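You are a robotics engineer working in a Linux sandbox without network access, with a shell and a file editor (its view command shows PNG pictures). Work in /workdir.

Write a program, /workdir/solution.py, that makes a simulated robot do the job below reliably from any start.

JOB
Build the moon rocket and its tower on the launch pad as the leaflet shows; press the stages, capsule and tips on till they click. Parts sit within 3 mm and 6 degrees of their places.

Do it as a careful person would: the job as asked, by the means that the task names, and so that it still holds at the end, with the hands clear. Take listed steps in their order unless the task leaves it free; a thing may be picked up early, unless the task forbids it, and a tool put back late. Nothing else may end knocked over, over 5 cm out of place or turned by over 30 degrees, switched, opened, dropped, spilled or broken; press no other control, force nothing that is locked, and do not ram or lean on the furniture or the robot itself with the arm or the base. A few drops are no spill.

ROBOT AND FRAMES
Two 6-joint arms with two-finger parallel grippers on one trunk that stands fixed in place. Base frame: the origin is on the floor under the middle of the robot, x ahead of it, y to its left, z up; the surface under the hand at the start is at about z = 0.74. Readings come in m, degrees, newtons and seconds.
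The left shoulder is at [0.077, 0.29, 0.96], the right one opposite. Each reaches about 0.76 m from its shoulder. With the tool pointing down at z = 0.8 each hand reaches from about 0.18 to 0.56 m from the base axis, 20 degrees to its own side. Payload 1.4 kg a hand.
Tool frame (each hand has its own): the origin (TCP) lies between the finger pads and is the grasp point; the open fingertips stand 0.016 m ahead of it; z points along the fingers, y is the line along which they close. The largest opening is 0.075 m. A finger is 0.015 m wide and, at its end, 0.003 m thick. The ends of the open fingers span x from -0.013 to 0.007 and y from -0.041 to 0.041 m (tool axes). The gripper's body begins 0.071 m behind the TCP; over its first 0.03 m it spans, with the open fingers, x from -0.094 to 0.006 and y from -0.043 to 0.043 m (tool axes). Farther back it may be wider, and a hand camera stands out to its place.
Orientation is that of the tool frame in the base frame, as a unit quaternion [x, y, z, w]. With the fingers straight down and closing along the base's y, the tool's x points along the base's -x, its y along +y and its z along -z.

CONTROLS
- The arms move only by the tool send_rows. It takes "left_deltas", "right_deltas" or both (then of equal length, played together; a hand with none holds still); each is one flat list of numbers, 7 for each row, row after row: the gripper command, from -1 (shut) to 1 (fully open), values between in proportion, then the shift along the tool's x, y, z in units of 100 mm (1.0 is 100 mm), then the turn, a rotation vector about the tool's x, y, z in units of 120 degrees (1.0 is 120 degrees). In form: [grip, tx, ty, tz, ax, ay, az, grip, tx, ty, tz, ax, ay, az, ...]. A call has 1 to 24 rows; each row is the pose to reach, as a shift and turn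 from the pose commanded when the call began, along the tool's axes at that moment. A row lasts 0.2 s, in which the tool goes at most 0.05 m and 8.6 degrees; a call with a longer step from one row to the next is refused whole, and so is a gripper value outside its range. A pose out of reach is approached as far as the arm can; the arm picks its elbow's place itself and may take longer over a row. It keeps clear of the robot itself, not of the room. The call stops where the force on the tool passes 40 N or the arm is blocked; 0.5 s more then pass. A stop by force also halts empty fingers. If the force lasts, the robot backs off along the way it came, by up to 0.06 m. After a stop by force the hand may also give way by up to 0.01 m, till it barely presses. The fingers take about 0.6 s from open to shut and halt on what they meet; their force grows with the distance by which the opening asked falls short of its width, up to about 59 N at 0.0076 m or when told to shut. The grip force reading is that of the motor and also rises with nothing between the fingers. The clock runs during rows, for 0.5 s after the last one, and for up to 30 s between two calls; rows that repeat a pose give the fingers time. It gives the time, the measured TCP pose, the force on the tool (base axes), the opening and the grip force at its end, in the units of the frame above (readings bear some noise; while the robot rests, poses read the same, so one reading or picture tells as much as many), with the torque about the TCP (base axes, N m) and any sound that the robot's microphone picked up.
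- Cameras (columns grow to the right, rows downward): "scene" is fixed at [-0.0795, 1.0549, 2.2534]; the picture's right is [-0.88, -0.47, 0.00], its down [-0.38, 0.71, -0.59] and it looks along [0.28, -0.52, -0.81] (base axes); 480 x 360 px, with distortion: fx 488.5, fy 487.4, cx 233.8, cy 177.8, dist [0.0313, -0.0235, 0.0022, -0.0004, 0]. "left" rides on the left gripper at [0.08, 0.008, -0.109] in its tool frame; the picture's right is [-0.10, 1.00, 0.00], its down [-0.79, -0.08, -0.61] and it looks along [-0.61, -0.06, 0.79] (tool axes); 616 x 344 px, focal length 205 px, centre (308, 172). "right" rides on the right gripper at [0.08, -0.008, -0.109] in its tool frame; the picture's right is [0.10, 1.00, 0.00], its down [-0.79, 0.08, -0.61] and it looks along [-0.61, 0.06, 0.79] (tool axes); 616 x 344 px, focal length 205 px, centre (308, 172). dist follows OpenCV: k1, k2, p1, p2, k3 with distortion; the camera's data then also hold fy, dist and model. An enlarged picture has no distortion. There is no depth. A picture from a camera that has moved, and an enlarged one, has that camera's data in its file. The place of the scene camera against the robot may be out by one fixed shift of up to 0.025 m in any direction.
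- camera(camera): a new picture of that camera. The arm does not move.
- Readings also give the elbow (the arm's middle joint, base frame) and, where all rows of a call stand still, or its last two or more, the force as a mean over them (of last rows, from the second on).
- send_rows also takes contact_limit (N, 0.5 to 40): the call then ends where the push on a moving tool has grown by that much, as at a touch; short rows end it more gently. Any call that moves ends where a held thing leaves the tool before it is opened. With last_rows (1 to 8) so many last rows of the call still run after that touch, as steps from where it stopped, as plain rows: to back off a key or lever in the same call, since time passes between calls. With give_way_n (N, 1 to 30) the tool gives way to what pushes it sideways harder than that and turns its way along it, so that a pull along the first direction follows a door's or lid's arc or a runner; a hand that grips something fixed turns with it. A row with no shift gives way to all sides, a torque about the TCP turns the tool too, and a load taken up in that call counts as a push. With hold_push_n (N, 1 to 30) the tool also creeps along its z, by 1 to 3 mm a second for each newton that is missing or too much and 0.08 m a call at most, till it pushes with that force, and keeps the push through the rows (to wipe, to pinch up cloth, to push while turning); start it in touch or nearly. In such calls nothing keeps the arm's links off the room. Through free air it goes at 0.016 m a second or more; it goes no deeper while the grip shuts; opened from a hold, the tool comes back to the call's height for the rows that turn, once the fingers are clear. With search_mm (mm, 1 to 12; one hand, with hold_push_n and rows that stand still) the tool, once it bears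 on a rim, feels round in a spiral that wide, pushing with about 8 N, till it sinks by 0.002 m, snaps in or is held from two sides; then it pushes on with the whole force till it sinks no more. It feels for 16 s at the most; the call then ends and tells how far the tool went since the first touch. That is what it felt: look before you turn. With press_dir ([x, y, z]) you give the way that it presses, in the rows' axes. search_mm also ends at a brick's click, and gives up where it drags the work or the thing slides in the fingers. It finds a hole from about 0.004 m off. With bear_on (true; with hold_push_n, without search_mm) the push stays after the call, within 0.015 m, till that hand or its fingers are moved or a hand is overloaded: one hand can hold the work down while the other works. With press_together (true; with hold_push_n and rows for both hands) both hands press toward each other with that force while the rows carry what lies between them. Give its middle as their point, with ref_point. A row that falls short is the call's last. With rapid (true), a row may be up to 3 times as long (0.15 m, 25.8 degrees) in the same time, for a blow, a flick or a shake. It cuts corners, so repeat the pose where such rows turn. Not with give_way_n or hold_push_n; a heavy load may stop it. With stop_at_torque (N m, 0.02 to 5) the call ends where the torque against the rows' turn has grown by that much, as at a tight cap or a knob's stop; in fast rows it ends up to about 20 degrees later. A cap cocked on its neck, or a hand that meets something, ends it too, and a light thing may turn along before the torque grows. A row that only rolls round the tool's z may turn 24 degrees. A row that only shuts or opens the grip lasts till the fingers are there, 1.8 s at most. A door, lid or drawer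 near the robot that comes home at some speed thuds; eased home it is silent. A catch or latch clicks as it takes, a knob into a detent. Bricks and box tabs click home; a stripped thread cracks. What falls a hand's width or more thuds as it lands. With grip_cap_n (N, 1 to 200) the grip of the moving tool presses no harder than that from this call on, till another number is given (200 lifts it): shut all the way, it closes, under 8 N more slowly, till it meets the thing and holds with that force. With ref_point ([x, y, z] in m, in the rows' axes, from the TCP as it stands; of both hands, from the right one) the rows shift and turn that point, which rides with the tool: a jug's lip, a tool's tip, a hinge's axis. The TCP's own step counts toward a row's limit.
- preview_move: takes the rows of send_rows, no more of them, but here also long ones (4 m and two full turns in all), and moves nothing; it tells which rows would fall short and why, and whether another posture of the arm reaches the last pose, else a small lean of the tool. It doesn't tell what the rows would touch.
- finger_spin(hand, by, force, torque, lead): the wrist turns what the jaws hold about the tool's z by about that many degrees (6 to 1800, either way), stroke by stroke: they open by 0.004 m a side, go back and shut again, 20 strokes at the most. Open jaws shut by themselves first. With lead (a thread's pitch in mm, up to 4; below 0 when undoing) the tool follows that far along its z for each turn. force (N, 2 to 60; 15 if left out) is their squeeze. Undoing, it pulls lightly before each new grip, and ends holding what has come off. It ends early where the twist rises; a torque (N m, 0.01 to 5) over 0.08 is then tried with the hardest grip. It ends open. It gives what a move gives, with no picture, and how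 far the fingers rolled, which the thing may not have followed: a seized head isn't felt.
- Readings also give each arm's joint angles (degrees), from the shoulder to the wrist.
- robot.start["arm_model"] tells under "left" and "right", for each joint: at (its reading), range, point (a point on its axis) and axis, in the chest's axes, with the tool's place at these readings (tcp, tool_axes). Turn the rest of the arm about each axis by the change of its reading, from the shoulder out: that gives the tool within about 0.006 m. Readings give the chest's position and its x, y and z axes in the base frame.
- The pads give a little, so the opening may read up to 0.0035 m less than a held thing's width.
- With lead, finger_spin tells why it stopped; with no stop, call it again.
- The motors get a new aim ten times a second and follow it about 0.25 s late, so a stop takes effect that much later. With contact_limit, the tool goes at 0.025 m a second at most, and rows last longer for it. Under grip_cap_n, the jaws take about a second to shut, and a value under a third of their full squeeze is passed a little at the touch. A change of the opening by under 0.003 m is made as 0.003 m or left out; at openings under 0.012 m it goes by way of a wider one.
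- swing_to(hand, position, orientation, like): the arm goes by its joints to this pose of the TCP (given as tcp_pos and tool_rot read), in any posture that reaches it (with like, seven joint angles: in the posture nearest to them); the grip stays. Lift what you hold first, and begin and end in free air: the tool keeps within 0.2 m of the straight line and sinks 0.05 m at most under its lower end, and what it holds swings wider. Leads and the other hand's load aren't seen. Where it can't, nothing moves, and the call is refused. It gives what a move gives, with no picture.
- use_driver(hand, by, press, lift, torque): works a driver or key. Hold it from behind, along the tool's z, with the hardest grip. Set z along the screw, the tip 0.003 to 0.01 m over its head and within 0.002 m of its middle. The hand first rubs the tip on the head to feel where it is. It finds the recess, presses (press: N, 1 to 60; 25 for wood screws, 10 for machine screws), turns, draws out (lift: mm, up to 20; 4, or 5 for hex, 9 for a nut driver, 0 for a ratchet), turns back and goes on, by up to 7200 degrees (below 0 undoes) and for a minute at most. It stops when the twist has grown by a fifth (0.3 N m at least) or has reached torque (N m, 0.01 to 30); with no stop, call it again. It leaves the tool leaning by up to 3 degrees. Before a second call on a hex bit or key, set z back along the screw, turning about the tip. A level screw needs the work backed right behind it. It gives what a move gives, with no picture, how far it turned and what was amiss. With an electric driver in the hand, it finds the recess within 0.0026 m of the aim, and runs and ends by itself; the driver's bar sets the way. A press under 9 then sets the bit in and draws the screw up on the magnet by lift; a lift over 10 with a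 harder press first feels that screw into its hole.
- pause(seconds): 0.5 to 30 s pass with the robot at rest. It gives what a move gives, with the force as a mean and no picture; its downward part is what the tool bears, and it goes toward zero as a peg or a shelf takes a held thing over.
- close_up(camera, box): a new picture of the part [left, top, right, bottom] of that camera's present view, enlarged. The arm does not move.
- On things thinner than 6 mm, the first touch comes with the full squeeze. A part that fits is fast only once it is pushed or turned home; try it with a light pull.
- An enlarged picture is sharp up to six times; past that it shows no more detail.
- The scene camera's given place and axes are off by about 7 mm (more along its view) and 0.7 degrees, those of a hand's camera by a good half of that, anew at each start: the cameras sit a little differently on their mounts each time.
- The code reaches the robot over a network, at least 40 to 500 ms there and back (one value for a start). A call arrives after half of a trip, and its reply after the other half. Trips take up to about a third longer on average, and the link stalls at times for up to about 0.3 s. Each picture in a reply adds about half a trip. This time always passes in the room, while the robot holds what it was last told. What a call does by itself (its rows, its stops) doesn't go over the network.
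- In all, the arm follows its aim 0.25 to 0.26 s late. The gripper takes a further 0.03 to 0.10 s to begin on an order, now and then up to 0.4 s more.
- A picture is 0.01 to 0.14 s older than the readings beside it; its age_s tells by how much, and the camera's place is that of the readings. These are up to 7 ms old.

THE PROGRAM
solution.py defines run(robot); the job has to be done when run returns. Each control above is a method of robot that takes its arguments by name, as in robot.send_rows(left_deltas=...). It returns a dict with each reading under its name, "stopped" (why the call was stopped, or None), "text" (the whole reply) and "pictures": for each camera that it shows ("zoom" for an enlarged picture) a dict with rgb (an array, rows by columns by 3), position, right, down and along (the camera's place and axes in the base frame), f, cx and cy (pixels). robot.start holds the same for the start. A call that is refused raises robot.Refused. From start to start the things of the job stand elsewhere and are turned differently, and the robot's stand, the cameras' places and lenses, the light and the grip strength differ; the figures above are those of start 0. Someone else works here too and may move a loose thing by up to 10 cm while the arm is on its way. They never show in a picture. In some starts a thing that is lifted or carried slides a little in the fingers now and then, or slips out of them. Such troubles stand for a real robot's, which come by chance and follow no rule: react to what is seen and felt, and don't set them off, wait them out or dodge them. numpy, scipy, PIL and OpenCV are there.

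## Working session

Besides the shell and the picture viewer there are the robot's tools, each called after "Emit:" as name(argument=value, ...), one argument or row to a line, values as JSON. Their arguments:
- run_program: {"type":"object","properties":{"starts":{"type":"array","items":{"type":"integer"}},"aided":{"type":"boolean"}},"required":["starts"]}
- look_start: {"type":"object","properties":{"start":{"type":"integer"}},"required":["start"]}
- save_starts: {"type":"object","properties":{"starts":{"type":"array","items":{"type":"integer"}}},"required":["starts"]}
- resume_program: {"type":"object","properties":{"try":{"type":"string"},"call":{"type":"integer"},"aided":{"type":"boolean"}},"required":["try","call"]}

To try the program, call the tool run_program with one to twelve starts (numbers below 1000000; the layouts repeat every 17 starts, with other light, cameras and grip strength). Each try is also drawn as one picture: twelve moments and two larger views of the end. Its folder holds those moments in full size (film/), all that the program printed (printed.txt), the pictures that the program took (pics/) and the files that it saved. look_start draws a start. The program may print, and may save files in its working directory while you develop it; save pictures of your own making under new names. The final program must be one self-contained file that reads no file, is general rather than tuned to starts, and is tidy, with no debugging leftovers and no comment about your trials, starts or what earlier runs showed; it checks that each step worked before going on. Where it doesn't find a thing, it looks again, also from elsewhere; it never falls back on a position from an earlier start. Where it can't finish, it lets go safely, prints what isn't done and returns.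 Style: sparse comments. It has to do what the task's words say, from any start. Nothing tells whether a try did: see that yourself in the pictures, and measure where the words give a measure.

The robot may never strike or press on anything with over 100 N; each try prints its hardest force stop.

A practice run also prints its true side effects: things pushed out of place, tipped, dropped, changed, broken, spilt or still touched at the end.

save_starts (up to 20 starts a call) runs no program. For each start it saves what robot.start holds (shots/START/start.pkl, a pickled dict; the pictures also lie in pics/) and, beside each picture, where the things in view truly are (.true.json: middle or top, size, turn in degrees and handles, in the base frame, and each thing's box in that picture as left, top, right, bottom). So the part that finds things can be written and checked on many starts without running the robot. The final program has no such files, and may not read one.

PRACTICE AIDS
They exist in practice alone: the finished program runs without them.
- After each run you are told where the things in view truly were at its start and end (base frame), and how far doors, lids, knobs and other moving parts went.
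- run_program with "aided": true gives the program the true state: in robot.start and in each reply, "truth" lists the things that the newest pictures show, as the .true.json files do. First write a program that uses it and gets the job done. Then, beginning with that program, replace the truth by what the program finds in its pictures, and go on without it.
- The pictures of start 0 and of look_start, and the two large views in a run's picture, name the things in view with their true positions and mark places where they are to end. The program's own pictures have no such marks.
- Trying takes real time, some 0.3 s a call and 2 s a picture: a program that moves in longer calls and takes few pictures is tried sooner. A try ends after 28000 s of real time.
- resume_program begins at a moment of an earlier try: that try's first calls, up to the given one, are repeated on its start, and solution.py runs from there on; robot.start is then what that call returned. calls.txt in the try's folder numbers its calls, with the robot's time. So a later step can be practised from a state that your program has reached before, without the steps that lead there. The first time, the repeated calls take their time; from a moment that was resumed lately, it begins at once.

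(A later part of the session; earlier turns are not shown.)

```bash
cd /workdir; cat dev/kin.py; cat dev/parts.py; cat dev/devrun.py; cat dev/sol_dev.py
```

```text
import numpy as np
from scipy.spatial.transform import Rotation as Rot

rad, deg = np.radians, np.degrees
norm = np.linalg.norm
EX, EY, EZ = np.eye(3)
MM = 0.001


def unit(v):
    v = np.asarray(v, float)
    return v / np.maximum(norm(v, axis=-1, keepdims=True), 1e-12)


def rotv(v):
    return Rot.from_rotvec(np.asarray(v, float)).as_matrix()


def logr(R):
    return Rot.from_matrix(R).as_rotvec()


def turn(axis, angle):
    """Rotation (4x4) about the coordinate axis 0, 1 or 2; the angle may be an array."""
    angle = np.asarray(angle, float)
    T = np.zeros(angle.shape + (4, 4))
    i, j = (axis + 1) % 3, (axis + 2) % 3
    T[..., axis, axis] = T[..., 3, 3] = 1
    T[..., i, i] = T[..., j, j] = np.cos(angle)
    T[..., j, i] = np.sin(angle)
    T[..., i, j] = -np.sin(angle)
    return T


def pose(R=None, p=(0, 0, 0)):
    R, p = np.eye(3) if R is None else np.asarray(R), np.asarray(p, float)
    T = np.zeros(np.broadcast_shapes(R.shape[:-2], p.shape[:-1]) + (4, 4))
    T[..., :3, :3], T[..., :3, 3], T[..., 3, 3] = R, p, 1
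    return T


def shift(x=0.0, y=0.0, z=0.0):
    return pose(None, np.stack(np.broadcast_arrays(x, y, z), -1))


def inv(T):
    Rt = np.swapaxes(T[..., :3, :3], -1, -2)
    return pose(Rt, -(Rt @ T[..., :3, 3:])[..., 0])


def apply(T, P):
    return np.asarray(P) @ np.swapaxes(T[..., :3, :3], -1, -2) + (T[..., None, :3, 3] if T.ndim > 2 else T[:3, 3])


def twist(v):
    return pose(rotv(v[3:]), v[:3])


def gap(A, B):
    """Shift and rotation vector, in world axes, that take the pose A to B."""
    return np.r_[B[:3, 3] - A[:3, 3], logr(B[:3, :3] @ A[:3, :3].T)]


def moved(T, v):
    return pose(rotv(v[3:]) @ T[:3, :3], T[:3, 3] + v[:3])


def frame_z(z, x_hint, p):
    z = unit(z)
    y = unit(np.cross(z, x_hint))
    return pose(np.stack([np.cross(y, z), y, z + 0 * y], -1), p)


def wrap(a, period=2 * np.pi):
    return (a + period / 2) % period - period / 2


UPPER, FORE, FORE_OFF, WRIST, TOOL, TOOL_OFF = 0.264, 0.245, 0.06, 0.0737, 0.1666, 0.044
BASE = {'left': np.array([0.06, 0.3, 0.96]), 'right': np.array([0.06, -0.3, 0.96])}
SIDE = {'left': 1, 'right': -1}
Q_MIN, Q_MAX = rad([-148, -88, 16, -88, -88, -118]), rad([148, 118, 175, 88, 88, 118])
AXES = (2, 1, 1, 1, 0, 2)
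LINKS = [shift(0.02), shift(z=UPPER), shift(-FORE_OFF, 0, FORE), shift(z=WRIST), shift(z=TOOL), shift(TOOL_OFF)]


def frames(hand, q):
    """Frames of the six joints (yaw, shoulder, elbow, pitch, side, roll) and of the TCP."""
    T, out = pose(None, BASE[hand]), []
    for j in range(6):
        T = T @ turn(AXES[j], q[..., j])
        out.append(T)
        T = T @ LINKS[j]
    return out + [T]


def fk(hand, q):
    return frames(hand, q)[-1]


def jacobian(hand, q, point=None):
    F = frames(hand, q)
    point = F[6][:3, 3] if point is None else point
    axes = np.array([F[j][:3, AXES[j]] for j in range(6)])
    return np.vstack([np.cross(axes, point - np.array([f[:3, 3] for f in F[:6]])).T, axes.T])


def ik(hand, T):
    """Joint angles, elbow up; NaN where the pose is out of reach."""
    z = T[..., :3, 2]
    w = T[..., :3, 3] - TOOL_OFF * T[..., :3, 0] - TOOL * z - BASE[hand]
    yaw = np.arctan2(w[..., 1], w[..., 0])
    ahead = z[..., 0] * np.cos(yaw) + z[..., 1] * np.sin(yaw)
    side = np.arcsin(np.clip(z[..., 0] * np.sin(yaw) - z[..., 1] * np.cos(yaw), -1, 1))
    pitch = wrap(np.arctan2(ahead, z[..., 2]) - 2.2) + 2.2
    r = np.hypot(w[..., 0], w[..., 1]) - 0.02 - WRIST * np.sin(pitch)
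    h = w[..., 2] - WRIST * np.cos(pitch)
    fore = np.hypot(FORE, FORE_OFF)
    c = (r * r + h * h - UPPER ** 2 - fore ** 2) / (2 * UPPER * fore)
    bend = np.where(np.abs(c) <= 1, np.arccos(np.clip(c, -1, 1)), np.nan)
    shoulder = np.arctan2(r, h) - np.arctan2(fore * np.sin(bend), UPPER + fore * c)
    elbow = bend + np.arctan2(FORE_OFF, FORE)
    M = inv(turn(2, yaw) @ turn(1, pitch) @ turn(0, side)) @ T
    return np.stack([yaw, shoulder, elbow, pitch - shoulder - elbow, side, np.arctan2(M[..., 1, 0], M[..., 0, 0])], -1)


def joint_room(q):
    return np.nan_to_num(np.minimum(q - Q_MIN, Q_MAX - q), nan=-1).min(-1)


def read_joints(reply, hand):
    """Joint angles from the joint readings and the finer TCP reading together."""
    s, a = SIDE[hand], reply[hand + '_joint angles']
    q = rad([-s * a[0], a[1], a[3], a[4], s * (90 - a[5]), -s * a[6]])
    T = pose(Rot.from_quat(reply[hand + '_tool_rot']).as_matrix(), reply[hand + '_tcp_pos'])
    weight = np.repeat([10.0, 0.5], 3)
    A = np.vstack([jacobian(hand, q) * weight[:, None], np.eye(6)])
    return q + np.linalg.lstsq(A, np.r_[gap(fk(hand, q), T) * weight, np.zeros(6)], rcond=None)[0]


LINK_MASS = np.array([0, 1.47, 0.98, 0.47, 0.4, 0.8])
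PLAY = rad([0.19, 0.04, 0.04, 0.08, 0.06, 0.03])
MOUNT = {'left': twist([0.0796, 0.0087, -0.1102, -0.4963, -0.5476, 1.602]),
         'right': twist([0.0802, -0.0074, -0.1096, -0.5335, -0.4836, 1.4146])}


def weight_torque(hand, q):
    F = frames(hand, q)
    P = np.stack([f[..., :3, 3] for f in F[:6]], -2)
    axes = np.stack([f[..., :3, k] for f, k in zip(F, AXES)], -2)
    centres = (P + np.roll(P, -1, -2)) / 2
    centres[..., 4, :] = P[..., 4, :] + 0.02 * F[5][..., :3, 2]
    centres[..., 5, :] = P[..., 4, :] + 0.07 * F[5][..., :3, 2] + 0.01 * F[5][..., :3, 0]
    beyond = np.triu(np.ones((6, 6))) * LINK_MASS
    lever = beyond @ centres - beyond.sum(1)[:, None] * P
    return 9.81 * (lever[..., 0] * axes[..., 1] - lever[..., 1] * axes[..., 0])


class Calibration:
    """Where an arm's camera truly is, given the readings; fitted to camera poses seen on the mat's grid.

    The unknowns: shift and turn of the arm's base, joint offsets, camera mount, sag under weight, play."""
    MEAN = np.r_[0, 0, -0.003, 0, rad(-0.8), 0, np.zeros(12), rad([0, 0.045, 0.05, 0.33, 0.75, 0.5]), -0.85 * PLAY]
    SPREAD = np.r_[0.02, 0.006, 0.004, rad([0.3, 0.6, 2.5]), rad([0.01, 0.5, 0.5, 2.2, 1.8, 1.8]), [0.004] * 3,
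                   rad([0.5, 0.7, 0.7]), rad([0.001, 0.01, 0.03, 0.08, 0.15, 0.4]), rad([0.05, 0.02, 0.02, 0.02, 0.03, 0.02])]
    NOISE = np.r_[0.0004, 0.0005, 0.0004, rad([0.07, 0.07, 0.09])]

    def __init__(self, hand):
        self.hand, self.seen = hand, []
        self.mean, self.p, self.cov = self.MEAN.copy(), self.MEAN.copy(), np.diag(self.SPREAD ** 2)

    def base(self):
        return shift(*BASE[self.hand]) @ twist(self.p[:6]) @ shift(*-BASE[self.hand])

    def mount(self):
        return MOUNT[self.hand] @ twist(self.p[12:18])

    def bend(self, q, play=0):
        return self.p[6:12] + self.p[18:24] * weight_torque(self.hand, q) + self.p[24:30] * play

    def camera(self, q, play=0):
        return self.base() @ fk(self.hand, q + self.bend(q, play)) @ self.mount()

    def slopes(self, q, play, C):
        J = jacobian(self.hand, q, C[:3, 3])
        base = np.eye(6)
        base[:3, 3:] = np.cross(np.eye(3), C[:3, 3] - BASE[self.hand]).T
        return np.hstack([base, J, np.kron(np.eye(2), C[:3, :3]), J * weight_torque(self.hand, q), J * play])

    def fit(self):
        for with_y in (0, 0, 1, 1) if len(self.seen) < 8 else (1, 1):
            H = np.diag(self.SPREAD ** -2.0)
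            g = H @ (self.mean - self.p)
            rows = []
            for q, play, seen, x_period, cov in self.seen:
                C = self.camera(q, play)
                rows.append((gap(C, seen), self.slopes(q, play, C), x_period, cov))
            centre = np.angle(sum(np.exp(2j * np.pi * row[0][1] / 0.01) for row in rows)) / (2 * np.pi) * 0.01
            for e, J, x_period, cov in rows:
                e[0], e[1] = wrap(e[0], x_period), wrap(e[1] - centre, 0.01) + centre
                W = np.linalg.inv(cov + np.diag(self.NOISE ** 2 + np.eye(6)[1] * (1 - with_y)))
                if len(rows) > 7:
                    W /= np.sqrt(1 + e @ W @ e / 30)
                H += J.T @ W @ J
                g += J.T @ W @ e
            self.cov = np.linalg.inv(H)
            self.p = self.p + self.cov @ g
from shapes import *
from functools import lru_cache, reduce
from itertools import product

UPWARD, DOWNWARD, OUTWARD = (0, 1), (0, -1), (1, 0)
PINS = [(x, y) for x in (-36, 36) for y in (-17, 17)]
SOCKET = (78, 50)


def square(x, y, half):
    return [(x - half, y - half), (x + half, y - half), (x + half, y + half), (x - half, y + half)]


def peg(radius, foot, top, chamfer):
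    return [(radius, foot), (radius, top - chamfer), (radius - chamfer, top)]


def pad_shape():
    s = Shape().box(-99.4, 99.4, -74.7, 74.7, -15.4, 0).box(-11, 11, -5.1, 5.1, 0, 10.5).circle(28.1, 0, UPWARD)
    for at in PINS:
        s.lathe([(4, 0), (4, 11.4)], at)
    for y in (-66, 66):
        s.line((-99, y, 0), (99, y, 0), EZ)
    return s.prism(square(*SOCKET, 15.85), 2, 0, 13.6).loop(square(*SOCKET, 11.4), 13.6)


def tail_shape():
    def whole(P):
        return (np.abs(P[:, 0]) > 2.3) | (P[:, 2] < 18)
    s = Shape().lathe([(22, 0), (22, 48)], keep=whole).circle(22, 8, OUTWARD).circle(19.9, 48, UPWARD, keep=whole)
    for y in (-1, 1):
        for x in (-2.25, 2.25):
            s.line((x, y * 21.9, 18), (x, y * 21.9, 48), y * EY).line((x, y * 21.9, 48), (x, y * 19, 48), EZ, step=0.6)
        s.line((-2.25, y * 21.9, 18), (2.25, y * 21.9, 18), y * EY, step=1)
    return s


def fin_shape():
    s = Shape().prism([(-13.1, 0), (26, 0), (26, 22.7), (-1.6, 55), (-13.1, 55)], 0, -2, 2)
    s.lathe([(4, 18), (4, 35)], (0, -22), keep=lambda P: P[:, 1] < -18.6).box(-2, 2, -19, -13, 18, 35, False)
    for x in (-1, 1):
        for z, n in ((18, -EZ), (35, EZ)):
            s.line((2 * x, -18.5, z), (2 * x, -13.1, z), x * EX, n, step=1)
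    return s


def booster_shape():
    s = Shape()
    for y in (-17, 17):
        s.lathe([(11, 0), (7.5, 12), (12.5, 12), (12.5, 122), *peg(6, 122, 137, 1.5)], (0, y))
    return s.box(-2.5, 2.5, -5, 5, 30, 40, False).box(-2.5, 2.5, -5, 5, 92, 102, False)


def first_shape():
    s = Shape().lathe([(17.2, 0), (18.8, 1.6), (18.8, 10), (22, 10), (22, 84), *peg(12, 84, 110, 2)])
    return s.circle(22, 30.5, OUTWARD).circle(22, 37, OUTWARD)


def yoke_shape():
    s = Shape().lathe([(22, 0), (22, 14)]).hole(13.8, 14)
    for at in PINS:
        s.lathe([(12.5, 0), (12.5, 4)], at).hole(7.7, 4, at)
    return s


def tip_shape():
    return Shape().lathe([(12.5, 0), (12.5, 13), (10.7, 21.2), (7, 29), (1.2, 35)]).circle(7.2, 0, DOWNWARD)


def second_shape():
    s = Shape().lathe([(22, 0), (22, 14), (17.5, 26), (17.5, 46), *peg(8, 46, 55, 1)])
    return s.circle(17.5, 34, OUTWARD).circle(17.5, 38, OUTWARD).circle(13.2, 0, DOWNWARD)


def capsule_shape():
    return Shape().lathe([(17.5, 0), (17.5, 11), (7.5, 27), *peg(3.5, 27, 34, 1)])


def spike_shape():
    return Shape().lathe([(7.5, 0), (7.5, 16), (4, 21), (1, 31)], smooth=30)


def tower_shape():
    return Shape().box(-11, 11, -11, 11, 0, 170)


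FIN_STAND = Shape().box(-8.7, -2.9, -7.8, 26, 0, 10.2).box(2.9, 8.7, -7.8, 26, 0, 10.2).done()
MAT_PEGS = reduce(lambda s, at: s.lathe([(4, 0), (4, 9)], at), product((177, 212), (580, 670)), Shape()).done()
TOWER_STAND = Shape().box(-16, 16, -16, 16, 0, 13.5).done()

FINGER_OUTER = [(5.4, 2.9, 16), (6, 7.7, -12.5), (5.9, 25.5, -55)]
FINGER_INNER = [(5.4, 1.2, 16), (-7.6, 1.2, 20.3), (-24.1, 1.2, 0), (-36.7, 1.5, -20), (-59.2, 4.2, -35)]


@lru_cache(8)
def gripper_shape(width):
    """The fingers as their own camera sees them, and the body behind them."""
    s = Shape().box(-95, 9, -width / MM / 2 - 30, width / MM / 2 + 30, -110, -60, False)
    for side in (-1, 1):
        outer, inner = ((np.array(line) + (0, width / MM / 2, 0)) * (1, side, 1) for line in (FINGER_OUTER, FINGER_INNER))
        for line in (outer, inner):
            for a, b in zip(line, line[1:]):
                s.line(a, b, EX, step=1.5 if a[2] > -5 else 3)
        face = np.c_[np.full(3, 6), np.full(3, side * width / MM / 2), outer[:, 2]]
        s.solid([*outer[:2], *face[:2], *inner[:3], (-30, side * width / MM / 2, -12)])
        s.solid([*outer[1:], *face[1:], *inner[2:], (-90, side * width / MM / 2, -62), outer[2] - (0, 0, 12)])
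    return s.done()
"""Development wrapper: tracing, overlays and checkpoints round the real program."""
import os,sys,json,pickle,time,traceback,io
os.environ['OMP_NUM_THREADS']=os.environ['OPENBLAS_NUM_THREADS']='1'
import job as J, arm as A, tools, cv2, numpy as np
from job import *
cv2.setNumThreads(1)
np.set_printoptions(precision=1,suppress=True,linewidth=200)
class Spy:
    def __init__(s,robot): s.robot=robot; s.start=robot.start; s.n=0; s.truth={}; s.Refused=robot.Refused; s.t=0
    def __getattr__(s,name):
        f=getattr(s.robot,name)
        def call(**k):
            s.n+=1; r=f(**k); s.last=r; s.t=r.get('time',s.t)
            if r.get('truth'): s.truth=r['truth']
            if name=='send_rows':
                t=[l for l in r['text'].split('\n') if l.split(':')[0] not in r or 'sound' in l.lower()]
                if r['stopped'] or t: log('   !!',r['stopped'],t)
            return r
        return call
OUT=None; SPY=None; CFG={}
def log(*a):
    print('%4d'%SPY.n,*a,file=OUT,flush=True)
def mm(v): return np.r_[v[:3]*1000,deg(v[3:])] if len(v)==6 else np.asarray(v)*1000
KINDS={k.name:k for k in KIT}; SHAPES={id(k.shape):k.name for k in KIT}
class P(pickle.Pickler):
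    def persistent_id(s,o):
        if isinstance(o,Kind): return ('k',o.name)
        if isinstance(o,Step): return ('s',STEPS.index(o))
        if isinstance(o,Spy): return ('r',0)
class U(pickle.Unpickler):
    def persistent_load(s,p): return {'k':lambda:KINDS[p[1]],'s':lambda:STEPS[p[1]],'r':lambda:SPY}[p[0]]()
def wrapm(cls,name,before=None,after=None):
    f=getattr(cls,name)
    def g(*a,**k):
        if before: before(*a,**k)
        r=f(*a,**k)
        if after: after(r,*a,**k)
        return r
    setattr(cls,name,g)
def truth_of(name,near):
    from t4 import NAME
    th=SPY.truth if isinstance(SPY.truth,list) else SPY.truth.get('things',[])
    c=[t for t in th if t['name'] in NAME and NAME[t['name']].name==name]
    if not c: return ''
    t=min(c,key=lambda t:norm(near-t['centre'])); return 'true %s y%s t%s'%(mm(np.array(t['centre'])-near),t['yaw'],t['tilt'])
def install():
    os.makedirs('ov',exist_ok=True); os.makedirs('ck',exist_ok=True)
    def fitted(r,shape,T,views,*a,**k):
        who=sys._getframe(2).f_code.co_name; name=SHAPES.get(id(shape),'group')
        log('  fit',who,name,'sc %.2f n %d'%(r.score,r.count),'d',mm(gap(T@shift(*shape.middle),r.T@shift(*shape.middle))),'sd',mm(np.sqrt(np.diag(r.cov)))[:3],truth_of(name,apply(r.T,shape.middle)))
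        oth=a[2] if len(a)>2 else k.get('others',())
        cv2.imwrite('ov/%04d_%s_%s.jpg'%(SPY.n,who,name.replace(' ','')),tools.draw(views[-1],[(shape,r.T)],1,0.8,oth),[1,80])
        if CFG.get('keep'):
            vs=[v.posed(v.T) for v in views]
            for v in vs: v.cache={}
            with open('ov/%04d_%s_%s.pkl'%(SPY.n,who,name.replace(' ','')),'wb') as f: P(f).dump((shape,T,vs,a,k))
    wrapm(J,'fit_pose',after=fitted)
    def ck(job,*a,**k):
        with open('ck/%d.pkl'%SPY.n,'wb') as f: P(f).dump(job)
    def planned(m,job,thing,*a,**k):
        tilt=lambda T:deg(np.arccos(-T[2,2]))*(1 if T[2,0]>0 else -1)
        log('PLAN t%.0f cpu%.0f'%(SPY.t,time.process_time()),thing.kind.name,mm(thing.T[:3,3]),m and '%s cost %.1f w%.0f tilt %.0f->%.0f %s H%s'%(m.arm.hand,m.cost,m.width*1000,tilt(m.start@m.H),tilt(m.end@m.H),'seat' if m.rest is None else 'rest %s %.0f'%(mm(m.rest[:3,3]),deg(np.arccos(m.rest[2,2]))),mm(m.H[:3,3])))
    wrapm(Job,'plan',ck,planned)
    for n in ('seat','set_down'): wrapm(Job,n,lambda job,*a,n=n,**k:log(n))
    def at(tag):
        def f(r,arm,T,*a,**k): log('  '+tag,'err',mm(gap(T,arm.tool())),'F',arm.force,'w %.1f'%(arm.width*1000),*([np.array(a[0])[-1]] if tag=='push' else []))
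        return f
    for n in ('line','settle','push'): wrapm(Arm,n,after=at(n))
    wrapm(Arm,'grip',after=lambda r,arm,*a,**k:log('  grip %.1f -> %.1f'%(arm.opening*1000,arm.width*1000),'f',SPY.last[arm.hand+'_gripper_force']))
    wrapm(Job,'go',after=lambda r,job,arm,*a,**k:log('  go',arm.hand,deg(arm.q).round()))
    wrapm(Arm,'recalibrate',after=lambda r,arm,vs:log('  cal n%d'%len(arm.cal.seen),mm(gap(vs[0].T,r[0].T))))
    wrapm(Setback,'__init__',lambda s,*a:log('SETBACK',*a))
def run(robot,main):
    global OUT,SPY
    OUT=open('trace.txt','w'); SPY=Spy(robot)
    if os.path.exists('/workdir/dev/cfg.json'): CFG.update(json.load(open('/workdir/dev/cfg.json')))
    install(); job=None
    if robot.start.get('time',1)>0.01:
        job=U(open(CFG['resume'],'rb')).load(); SPY.n=int(os.path.basename(CFG['resume'])[:-4])
    try: main(SPY,job,CFG)
    except Exception:
        traceback.print_exc(file=OUT); print(traceback.format_exc()[-400:])
    log('END t%.0f cpu%.0f'%(SPY.t,time.process_time()))
import sys
sys.path.insert(0,'/workdir/dev')
import devrun
from job import *
def main(robot,job,cfg):
    if job is None:
        job=Job(robot); job.survey()
    for step in STEPS[:cfg.get('steps',99)]:
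        if not any(t.step is step for t in job.things):
            if not job.do(step): print('no plan',step.kind.name); return
def run(robot): devrun.run(robot,main)
```

```bash
cd /workdir; cat dev/find.py; cat dev/room.py
```

```text
from room import *

LEVELS = np.array([3, 12, 24, 42, 75, 115]) * MM
CELL = 0.003
AGREES = {GREY: np.float32([0, -0.8, 1, 0.7, 0.2, 0.2]), DARK: np.float32([0, -0.7, 0.8, 1, 0.2, 0.2]),
          RED: np.float32([0, -1, 0.2, 0.2, 1, 0.3]), GOLD: np.float32([0, -1, 0.1, 0.1, 0.1, 1])}


class Kind:
    """A sort of part. fold: how many turns about its axis look alike (0: all); tilts: how it can rest."""

    def __init__(self, name, shape, colour, fold, tilts):
        self.name, self.shape, self.colour, self.fold = name, shape.done(), colour, fold
        self.need = 0.28 + 0.3 * np.exp(-shape.radius / 0.03)
        self.rests = []
        for tilt in tilts:
            T = turn(1, rad(tilt)) @ shift(*-shape.middle)
            self.rests.append(shift(z=-apply(T, shape.points)[:, 2].min()) @ T)
        P = lattice((-shape.radius - 0.01,) * 2, (shape.radius + 0.01,) * 2, 0.002)
        P = np.concatenate([P.reshape(-1, 3) + EZ * z for z in LEVELS])
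        rng = np.random.default_rng(0)
        self.patterns = []
        for rest in self.rests:
            d = shape.distance(apply(inv(rest), P))
            column = d.reshape(len(LEVELS), -1)
            above = np.minimum.accumulate(column[::-1])[::-1].ravel()
            self.patterns.append([rng.permutation(P[m])[:70] for m in (d < -0.0005, (above > 0.003) & (d < 0.007))])
        P = rng.uniform(shape.low, shape.high, (4000, 3))
        self.core = P[shape.distance(P) < -0.001][:200]
        P, skin = np.vstack([shape.points, shape.edges[:, :3], self.core]), []
        apart = norm(P - shape.middle, axis=1)
        for _ in range(70):
            skin.append(P[np.argmax(apart)])
            apart = np.minimum(apart, norm(P - skin[-1], axis=1))
        self.skin = np.array(skin)

    def resting(self, T, room):
        """The pose, laid flat on the floor unless the part is near the mat's edge."""
        middle = apply(T, self.shape.middle)
        inset = room.inset(apply(T, self.shape.points))
        rest = min(self.rests, key=lambda rest: abs(np.arccos(rest[2, 2]) - np.arccos(T[2, 2].clip(-1, 1))))
        if inset.min() < 0 < inset.max() or abs(np.arccos(rest[2, 2]) - np.arccos(T[2, 2].clip(-1, 1))) > rad(7):
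            return shift(z=max(0, np.max(room.floor(apply(T, self.skin), -0.003) - apply(T, self.skin)[:, 2]))) @ T
        along = T[:2, 0 if rest[2, 2] > 0.99 else 2]
        flat = shift(*middle[:2], room.floor(middle)) @ turn(2, np.arctan2(along[1], along[0])) @ rest
        return flat if rest[2, 2] > 0.99 or not self.fold or abs(T[2, 1]) < 0.12 else T

    def yaws(self, rest):
        upright = rest[2, 2] > 0.99
        span = 2 * np.pi / (self.fold if upright and self.fold else 1)
        step = min(0.35, 0.007 / self.shape.radius)
        return np.zeros(1) if upright and not self.fold else np.linspace(0, span, int(span / step) + 1, endpoint=False)


PAD = Kind('launch pad', pad_shape(), GREY, 1, [0])
TOWER = Kind('launch tower', tower_shape(), RED, 4, [0, 90])
BOOSTER = Kind('booster pair', booster_shape(), GREY, 2, [0, 90])
FIRST = Kind('first stage', first_shape(), GREY, 0, [0, 90])
YOKE = Kind('yoke', yoke_shape(), GREY, 2, [0])
SECOND = Kind('second stage', second_shape(), GREY, 0, [0, 98, 112])
TAIL = Kind('tail unit', tail_shape(), DARK, 2, [0, 90])
FIN = Kind('fin', fin_shape(), RED, 1, [0])
CAPSULE = Kind('capsule', capsule_shape(), GOLD, 0, [0, 122])
TIP = Kind('booster tip', tip_shape(), RED, 0, [0, 101])
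SPIKE = Kind('spike', spike_shape(), DARK, 0, [0, 90])
KIT = [PAD, TOWER, BOOSTER, BOOSTER, FIRST, YOKE, SECOND, TAIL, FIN, FIN, CAPSULE, TIP, TIP, TIP, TIP, SPIKE]


def views_of(P, views, count=4):
    """The pictures that show most of the points largest, from so many camera places."""
    ranked = []
    for v in views:
        seen = v.sample(np.ones((v.h, v.w), bool), P)
        for shape, T, _ in v.near if seen.any() else ():
            seen &= ~shape.hides(apply(inv(T), P), apply(inv(T), v.T[:3, 3]))
        ranked.append((seen.mean() * v.f / norm(P.mean(0) - v.T[:3, 3]), seen, v))
    ranked.sort(key=lambda r: -r[0])
    shown, out = {}, []
    for size, seen, v in ranked:
        place = tuple(np.round(v.T[:3, 3], 3))
        if size > 0.2 * ranked[0][0] and (seen & ~shown.get(place, np.False_)).mean() > 0.2 and (place in shown or len(shown) < count):
            shown[place] = seen | shown.get(place, False)
            out.append(v)
    return out


class EdgeMap:
    """Edge strength by direction round a point, at about a millimetre a pixel."""

    def __init__(self, view, point, radius):
        self.view, self.centre, self.half = view, view.project(point), int(radius / MM * 1.2) + 4
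        self.zoom = view.f * MM / max(0.03, (point - view.T[:3, 3]) @ view.T[:3, 2])
        M = np.c_[np.eye(2) * self.zoom, self.centre - self.half * self.zoom]
        image = cv2.warpAffine(view.blurred(max(1, 1.2 * self.zoom)), M, (2 * self.half + 1,) * 2,
                               flags=cv2.INTER_LINEAR | cv2.WARP_INVERSE_MAP, borderMode=cv2.BORDER_REPLICATE)
        grad = np.stack(np.gradient(np.log(image + 18), axis=(0, 1))[::-1], -1)
        grad = grad * 2 - 1.2 * grad.mean(2, keepdims=True)
        z = ((grad[..., 0] + 1j * grad[..., 1]) ** 2).mean(2)
        power = np.abs(z) / (np.abs(z) + 0.05 ** 2)
        self.maps = []
        for k in range(8):
            m = cv2.dilate(np.float32(power * np.maximum(0, np.cos(np.angle(z) - k * np.pi / 4)) ** 2), np.ones((2, 2)))
            self.maps.append(cv2.GaussianBlur(m, (0, 0), 0.8) - 0.6 * cv2.blur(m, (15, 15)))
        self.maps = np.array(self.maps)

    def match(self, shape, T, steps, others):
        """Summed edge strength under the outline for each shift of the pose, and the number of points."""
        P, D = visible_outline(shape, T, self.view, others, 50)
        W, middle = apply(T, P), apply(T, shape.middle)
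        uv = self.view.project(W)
        along = self.view.project(W + 1e-4 * D @ T[:3, :3].T) - uv
        k = np.rint(np.arctan2(along[:, 0], -along[:, 1]) / (np.pi / 8)).astype(int) % 8
        at = (uv - self.centre + (self.view.project(middle + steps) - self.view.project(middle))[:, None]) / self.zoom
        u, v = np.moveaxis(np.rint(at + self.half).astype(int).clip(0, 2 * self.half), -1, 0)
        return self.maps[k, v, u].sum(1), len(P)


def slide(shape, poses, views, steps, others=()):
    """Each pose at the shift that lays it best on the edges, best first."""
    middles = np.array([apply(T, shape.middle) for T in poses])
    radius = shape.radius + norm(steps, axis=1).max() + norm(middles - middles.mean(0), axis=1).max()
    maps, out = [EdgeMap(v, middles.mean(0), radius) for v in views], []
    for T in poses:
        sums, counts = zip(*[m.match(shape, T, steps, others) for m in maps])
        score = sum(sums) / (sum(counts) + 20)
        out.append((score.max(), shift(*steps[np.argmax(score)]) @ T))
    return [T for _, T in sorted(out, key=lambda o: -o[0])]


def overlap(kind, T, others):
    return max([(shape.distance(apply(inv(To) @ T, kind.core)) < -0.001).mean() for shape, To in others] + [0])


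class Search:
    """Finds parts in a patch of the table: colours voted into cells propose poses, and edges settle them."""

    def __init__(self, room, views, low, high, known=()):
        self.room, self.views, self.known = room, views, list(known)
        self.ground = lattice(np.maximum(low, room.table[0]), np.minimum(high, room.high + (0.13, 0.2)), CELL)
        self.ground[..., 2] = room.floor(self.ground)

    def screens(self):
        return [(shape, T, -0.0012) for shape, T in self.known]

    def vote(self):
        self.labels = {id(v): self.room.labels(v, self.known) for v in self.views}
        self.votes = np.zeros((6, len(LEVELS)) + self.ground.shape[:2], np.float32)
        cells = np.ones(self.ground.shape[:2], bool)
        for level, z in enumerate(LEVELS):
            seen = np.array([v.sample(self.labels[id(v)], self.ground[cells] + EZ * z) for v in self.views])
            self.votes[:, level, cells] = [(seen == label).sum(0) for label in range(6)]
            if level == 0:
                cells = cv2.dilate(np.uint8(self.votes[2:, 0].sum(0) > self.votes[GROUND, 0]), np.ones((9, 9))) > 0
                self.votes[GROUND, 1:, ~cells] = 1

    def proposals(self, kind, count):
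        seen, ground = self.votes[1:].sum(0), self.votes[GROUND] + 0.3 * self.votes[DARK]
        inside = (np.tensordot(AGREES[kind.colour], self.votes, 1) + 0.1) / (seen + 0.6)
        outside = (np.minimum(seen, 1.5 * ground) + 0.3) / (seen + 0.6)
        likely = cv2.dilate(np.uint8(inside[:2].max(0) > 0.35), np.ones((11, 11) if kind.shape.holes else (3, 3))) > 0
        for shape, T in self.known:
            near = likely & (norm(self.ground - apply(T, shape.middle), axis=-1) < shape.radius + 0.02)
            likely[near] = shape.distance(apply(inv(T), self.ground[near] + EZ * 0.01)) > 0.004
        rim = int(kind.shape.radius / CELL) + 6
        maps = [np.pad(m, ((0, 0), (rim, rim), (rim, rim)), constant_values=c) for m, c in ((inside, 0), (outside, 0.6))]
        i, j = np.nonzero(likely)
        flat, found = np.ravel_multi_index((0 * i, i + rim, j + rim), maps[0].shape), []
        for rest, pattern in zip(kind.rests, kind.patterns):
            for yaw in kind.yaws(rest):
                cells, score = np.arange(len(flat)), 0
                for values, P, weight in zip(maps, pattern, (1, 0.8)):
                    u, v = np.rint(apply(turn(2, yaw), P)[:, :2] / CELL).astype(int).T
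                    steps = (np.searchsorted(LEVELS, P[:, 2]) * values.shape[1] + u) * values.shape[2] + v
                    mean = values.ravel()[flat[cells, None] + steps].mean(1)
                    cells, score = cells[mean > 0.1], (score + weight * mean)[mean > 0.1]
                found += [(score[k], self.ground[i[cells[k]], j[cells[k]]], yaw, rest) for k in np.argsort(-score)[:150]]
        found.sort(key=lambda f: -f[0])
        places, alive, spots = np.array([f[1] for f in found]), np.ones(len(found), bool), []
        while alive.any() and len(spots) < count:
            apart = norm(places - places[np.argmax(alive)], axis=1)
            poses = {}
            for _, at, yaw, rest in (found[k] for k in np.nonzero(apart < 0.008 + 0.3 * kind.shape.radius)[0]):
                poses.setdefault((id(rest), yaw), (at, yaw, rest))
            alive &= apart > 0.01 + 0.3 * kind.shape.radius
            spots.append([shift(*at) @ turn(2, yaw) @ rest for k, (at, yaw, rest) in enumerate(poses.values()) if k < 20 or yaw == 0])
        return spots

    def judge(self, kind, T, views):
        fit = fit_pose(kind.shape, T, views, (0.004, 0.004, 0.003, 0.12, 0.12, 0.2), 0.005, self.screens(), 200)
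        seen = np.concatenate([v.sample(self.labels[id(v)], apply(fit.T, kind.core)) for v in views])
        colour = AGREES[kind.colour][seen].clip(0).sum() / max((seen != NONE).sum(), 30)
        middle, lowest = apply(fit.T, kind.shape.middle), apply(fit.T, kind.shape.points)[:, 2].min()
        sound = TABLE_Z - 0.005 < lowest < self.room.floor(middle, 0.03) + 0.006 and overlap(kind, fit.T, self.known) < 0.1
        fit.margin = fit.score * min(1, colour / 0.55) * min(1, fit.count / 60) * sound - kind.need
        return fit

    def astride(self, kind, T):
        """The pose on the other level and tipped over the mat's edge, where that is near."""
        middle = apply(T, kind.shape.middle)
        if abs(self.room.inset(middle)) > 0.8 * kind.shape.radius or kind is PAD:
            return []
        out = unit([self.room.inset(middle - 1e-4 * e) - self.room.inset(middle) for e in np.eye(3)])
        foot = np.r_[middle[:2], self.room.floor(middle)]
        tipped = [pose(rotv(np.cross(EZ, out) * k * 0.004 / kind.shape.radius), (*foot[:2], TABLE_Z + 0.005)) for k in (1.5, 3)]
        return [P @ shift(*-foot) @ T for P in (*tipped, shift(*foot[:2], MAT_Z + TABLE_Z - foot[2]))]

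    def settle(self, kind, poses):
        views = views_of(apply(poses[0], kind.core[:60]), self.views)
        if not views:
            return None
        steps = lattice((-0.009,) * 2, (0.01,) * 2, 0.0015).reshape(-1, 3)
        poses = slide(kind.shape, poses, views, steps, self.screens())
        poses = poses[:3] + list({round(T[2, 2], 2): T for T in poses[:2:-1]}.values())
        poses = slide(kind.shape, poses + [P for T in poses for P in self.astride(kind, T)], views, steps, self.screens())
        best = max((self.judge(kind, T, views) for T in poses[:3]), key=lambda f: f.margin)
        return max(best, self.judge(kind, best.T, views), key=lambda f: f.margin)

    def find(self, kinds):
        """Poses for as many of the kinds as can be found; the surest are taken first."""
        missing, found = list(kinds), []
        for sure, enough, count in ((0.2, 0.2, 2), (0.2, 0.15, 5), (0.15, 0, 10)):
            if missing:
                self.vote()
            for kind in dict.fromkeys(missing):
                fits = []
                for poses in self.proposals(kind, count + 2 * (missing.count(kind) - 1)):
                    if kind in missing and overlap(kind, poses[0], self.known) < 0.3:
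                        fits += filter(None, [self.settle(kind, poses)])
                        self.accept(kind, fits, sure, missing, found)
                self.accept(kind, fits, enough, missing, found)
        return found

    def accept(self, kind, fits, margin, missing, found):
        for fit in sorted(fits, key=lambda f: -f.margin):
            if kind in missing and fit.margin > margin and overlap(kind, fit.T, self.known) < 0.1:
                missing.remove(kind)
                found.append((kind, fit))
                self.known.append((kind.shape, fit.T))
from parts import *

MAT_SIZE = np.array([0.32, 0.8])
MAT = Shape().box(0, 320, 0, 800, -8, 0).done()
CARD = Shape().box(0, 1, -210, 210, 0, 297).done()
LEAFLET = Shape().prism([(0, -6), (272, 138), (272, 156), (0, 260)], 1, -214, 214, False).done()
WALL = Shape().box(0, 1200, -100, 0, -100, 800, False).done()
NONE, GROUND, GREY, DARK, RED, GOLD = range(6)


def lattice(low, high, step, z=0.0):
    x, y = np.meshgrid(np.arange(low[0], high[0], step), np.arange(low[1], high[1], step), indexing='ij')
    return np.stack([x, y, np.full(x.shape, z)], -1)


def clear_of_fingers(view):
    image = np.ones((view.h, view.w), np.uint8)
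    for shape, T, _ in view.near:
        view.paint(image, shape, T, 0, max(3, int(view.f / 100)))
    return image


def cloth_mask(view, rim=0):
    red, blue = np.moveaxis(chroma(view.rgb) - view.cast, -1, 0)
    mask = cv2.morphologyEx(np.uint8((blue - red > 0.55) & (blue > 0.15)), cv2.MORPH_OPEN, np.ones((7, 7)))
    if mask.any():
        cv2.fillConvexPoly(mask, cv2.convexHull(cv2.findNonZero(cv2.dilate(mask, np.ones((2 * rim + 1,) * 2)))), 1)
    return mask


def mat_corner(views):
    """The mat's near right corner, to the nearest grid line."""
    P = lattice((0.1, -0.6), (0.9, 0.8), 0.005, MAT_Z)
    votes = sum(v.sample((2 * green_mask(v.rgb) - 1) * clear_of_fingers(v), P) for v in views)
    total = cv2.integral(np.tanh(votes / 2))
    i, j = np.rint(MAT_SIZE / 0.005).astype(int)
    boxes = total[i:, j:] - total[:-i, j:] - total[i:, :-j] + total[:-i, :-j]
    corner = P[np.unravel_index(np.argmax(boxes), boxes.shape)]
    fit = fit_pose(MAT, shift(*corner), views, (0.01, 0.01) + (1e-5,) * 4, 0.012)
    return np.round(fit.T[:2, 3], 2)


class Room:
    """The mat, the table under it and the leaflet behind it."""

    def __init__(self, corner):
        self.low, self.high = corner, corner + MAT_SIZE
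        self.table = corner - (0.06, 0.29), self.high + (0.3, 0.2)
        self.leaflet = []
        self.fixtures = [(MAT_PEGS, shift(*corner, MAT_Z)), (WALL, shift(0, corner[1] - 0.325, TABLE_Z))]

    def inset(self, P, box=None):
        low, high = box or (self.low, self.high)
        return np.minimum(*(np.minimum(P[..., k] - low[k], high[k] - P[..., k]) for k in (0, 1)))

    def floor(self, P, margin=0.0):
        return np.where(self.inset(P) > -margin, MAT_Z, TABLE_Z)

    def labels(self, view, known=()):
        """For each pixel: bare ground, the colour of what hides it, or nothing to go by."""
        small = view.on_plane(np.moveaxis(np.mgrid[1.5:view.h:4, 1.5:view.w:4][::-1], 0, -1), MAT_Z)
        mat, table = (cv2.resize(self.inset(small, box).clip(-1, 1), (view.w, view.h)) for box in (None, self.table))
        free = clear_of_fingers(view) * (table > 0)
        for shape, T in (*self.leaflet, *known):
            view.paint(free, shape, T, 0, 2)
        light = cv2.GaussianBlur(view.rgb, (0, 0), 1.2).max(2)
        red, blue = np.moveaxis(chroma(view.rgb) - view.cast * (light[..., None] < 245), -1, 0)
        free[cloth_mask(view, 7) > 0] = 0
        green = (red < -0.19) & (mat > -0.006)
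        wood = blue[(free > 0) & (mat < -0.01)]
        pale = min(np.percentile(wood, 60), -0.2) if len(wood) > 2000 else -0.36
        wood = (blue < np.where(light < 245, 0.6 * pale - 0.025, -0.1)) & (red > -0.06) & (mat < 0.006)
        levels = [np.percentile(light[m], 60) if m.sum() > 1000 else usual for m, usual in ((green & (free > 0), 110), (wood & (free > 0), 190))]
        dark = light < np.where(mat > 0, 0.5 * levels[0], 0.42 * levels[1])
        out = np.select([(red > 0.5) & (light > 35), (blue < -0.68) & (light > 35), dark, green | wood], [RED, GOLD, DARK, GROUND], GREY)
        return (out * free).astype(np.uint8)

    def find_leaflet(self, views):
        """It stands where no picture shows the table; it leans back from the front edge of that patch."""
        P = lattice((self.high[0] - 0.03, self.low[1] - 0.15), self.high + (0.22, 0), 0.004, TABLE_Z)
        seen = np.array([v.sample(self.labels(v), P) for v in views])
        covered = (seen > GROUND).sum(0) > 3 * (seen == GROUND).sum(0)
        covered = cv2.morphologyEx(covered.astype(np.uint8), cv2.MORPH_CLOSE, np.ones((3, 3)))
        count, parts, stats, _ = cv2.connectedComponentsWithStats(cv2.morphologyEx(covered, cv2.MORPH_OPEN, np.ones((5, 25))))
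        if count < 2:
            return
        patch = parts == 1 + np.argmax(stats[1:, cv2.CC_STAT_AREA])
        columns = np.nonzero(patch.any(0))[0]
        x, y = P[patch.argmax(0)[columns], columns, :2].T
        slope, base = theilslopes(x, y, method='joint')[:2]
        y = y[np.abs(x - base - slope * y) < 0.012]
        middle = (y.min() + y.max()) / 2
        lean = shift(z=0.007) @ turn(1, rad(29))
        T = shift(base + slope * middle - 0.009, middle, TABLE_Z) @ turn(2, -np.arctan(slope)) @ lean
        self.leaflet = [(LEAFLET, fit_pose(CARD, T, views, (0.006, 0.02, 1e-5, 1e-5, 1e-5, 0.03), 0.02).T @ inv(lean))]

    def find_cloth(self, views):
        P = lattice((self.low[0], self.high[1]), self.high + 0.3, 0.01, TABLE_Z + 0.015)
        seen = np.array([v.sample((1 + cloth_mask(v)) * clear_of_fingers(v), P) for v in views])
        patch = P[(seen == 2).sum(0) > 0.4 * (seen > 0).sum(0) + 0.5, :2] / MM
        if len(patch) > 20:
            pile = Shape().solid([(*p + rim, z) for p in patch for rim in square(0, 0, 10) for z in (0, 40)])
            self.fixtures.append((pile.done(), shift(z=TABLE_Z)))


def colour_cast(views):
    """How far the camera shows the mat off its usual colour."""
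    return np.median(np.vstack([chroma(v.rgb)[green_mask(v.rgb)][::20] for v in views]), 0) - (-0.31, -0.16)
```

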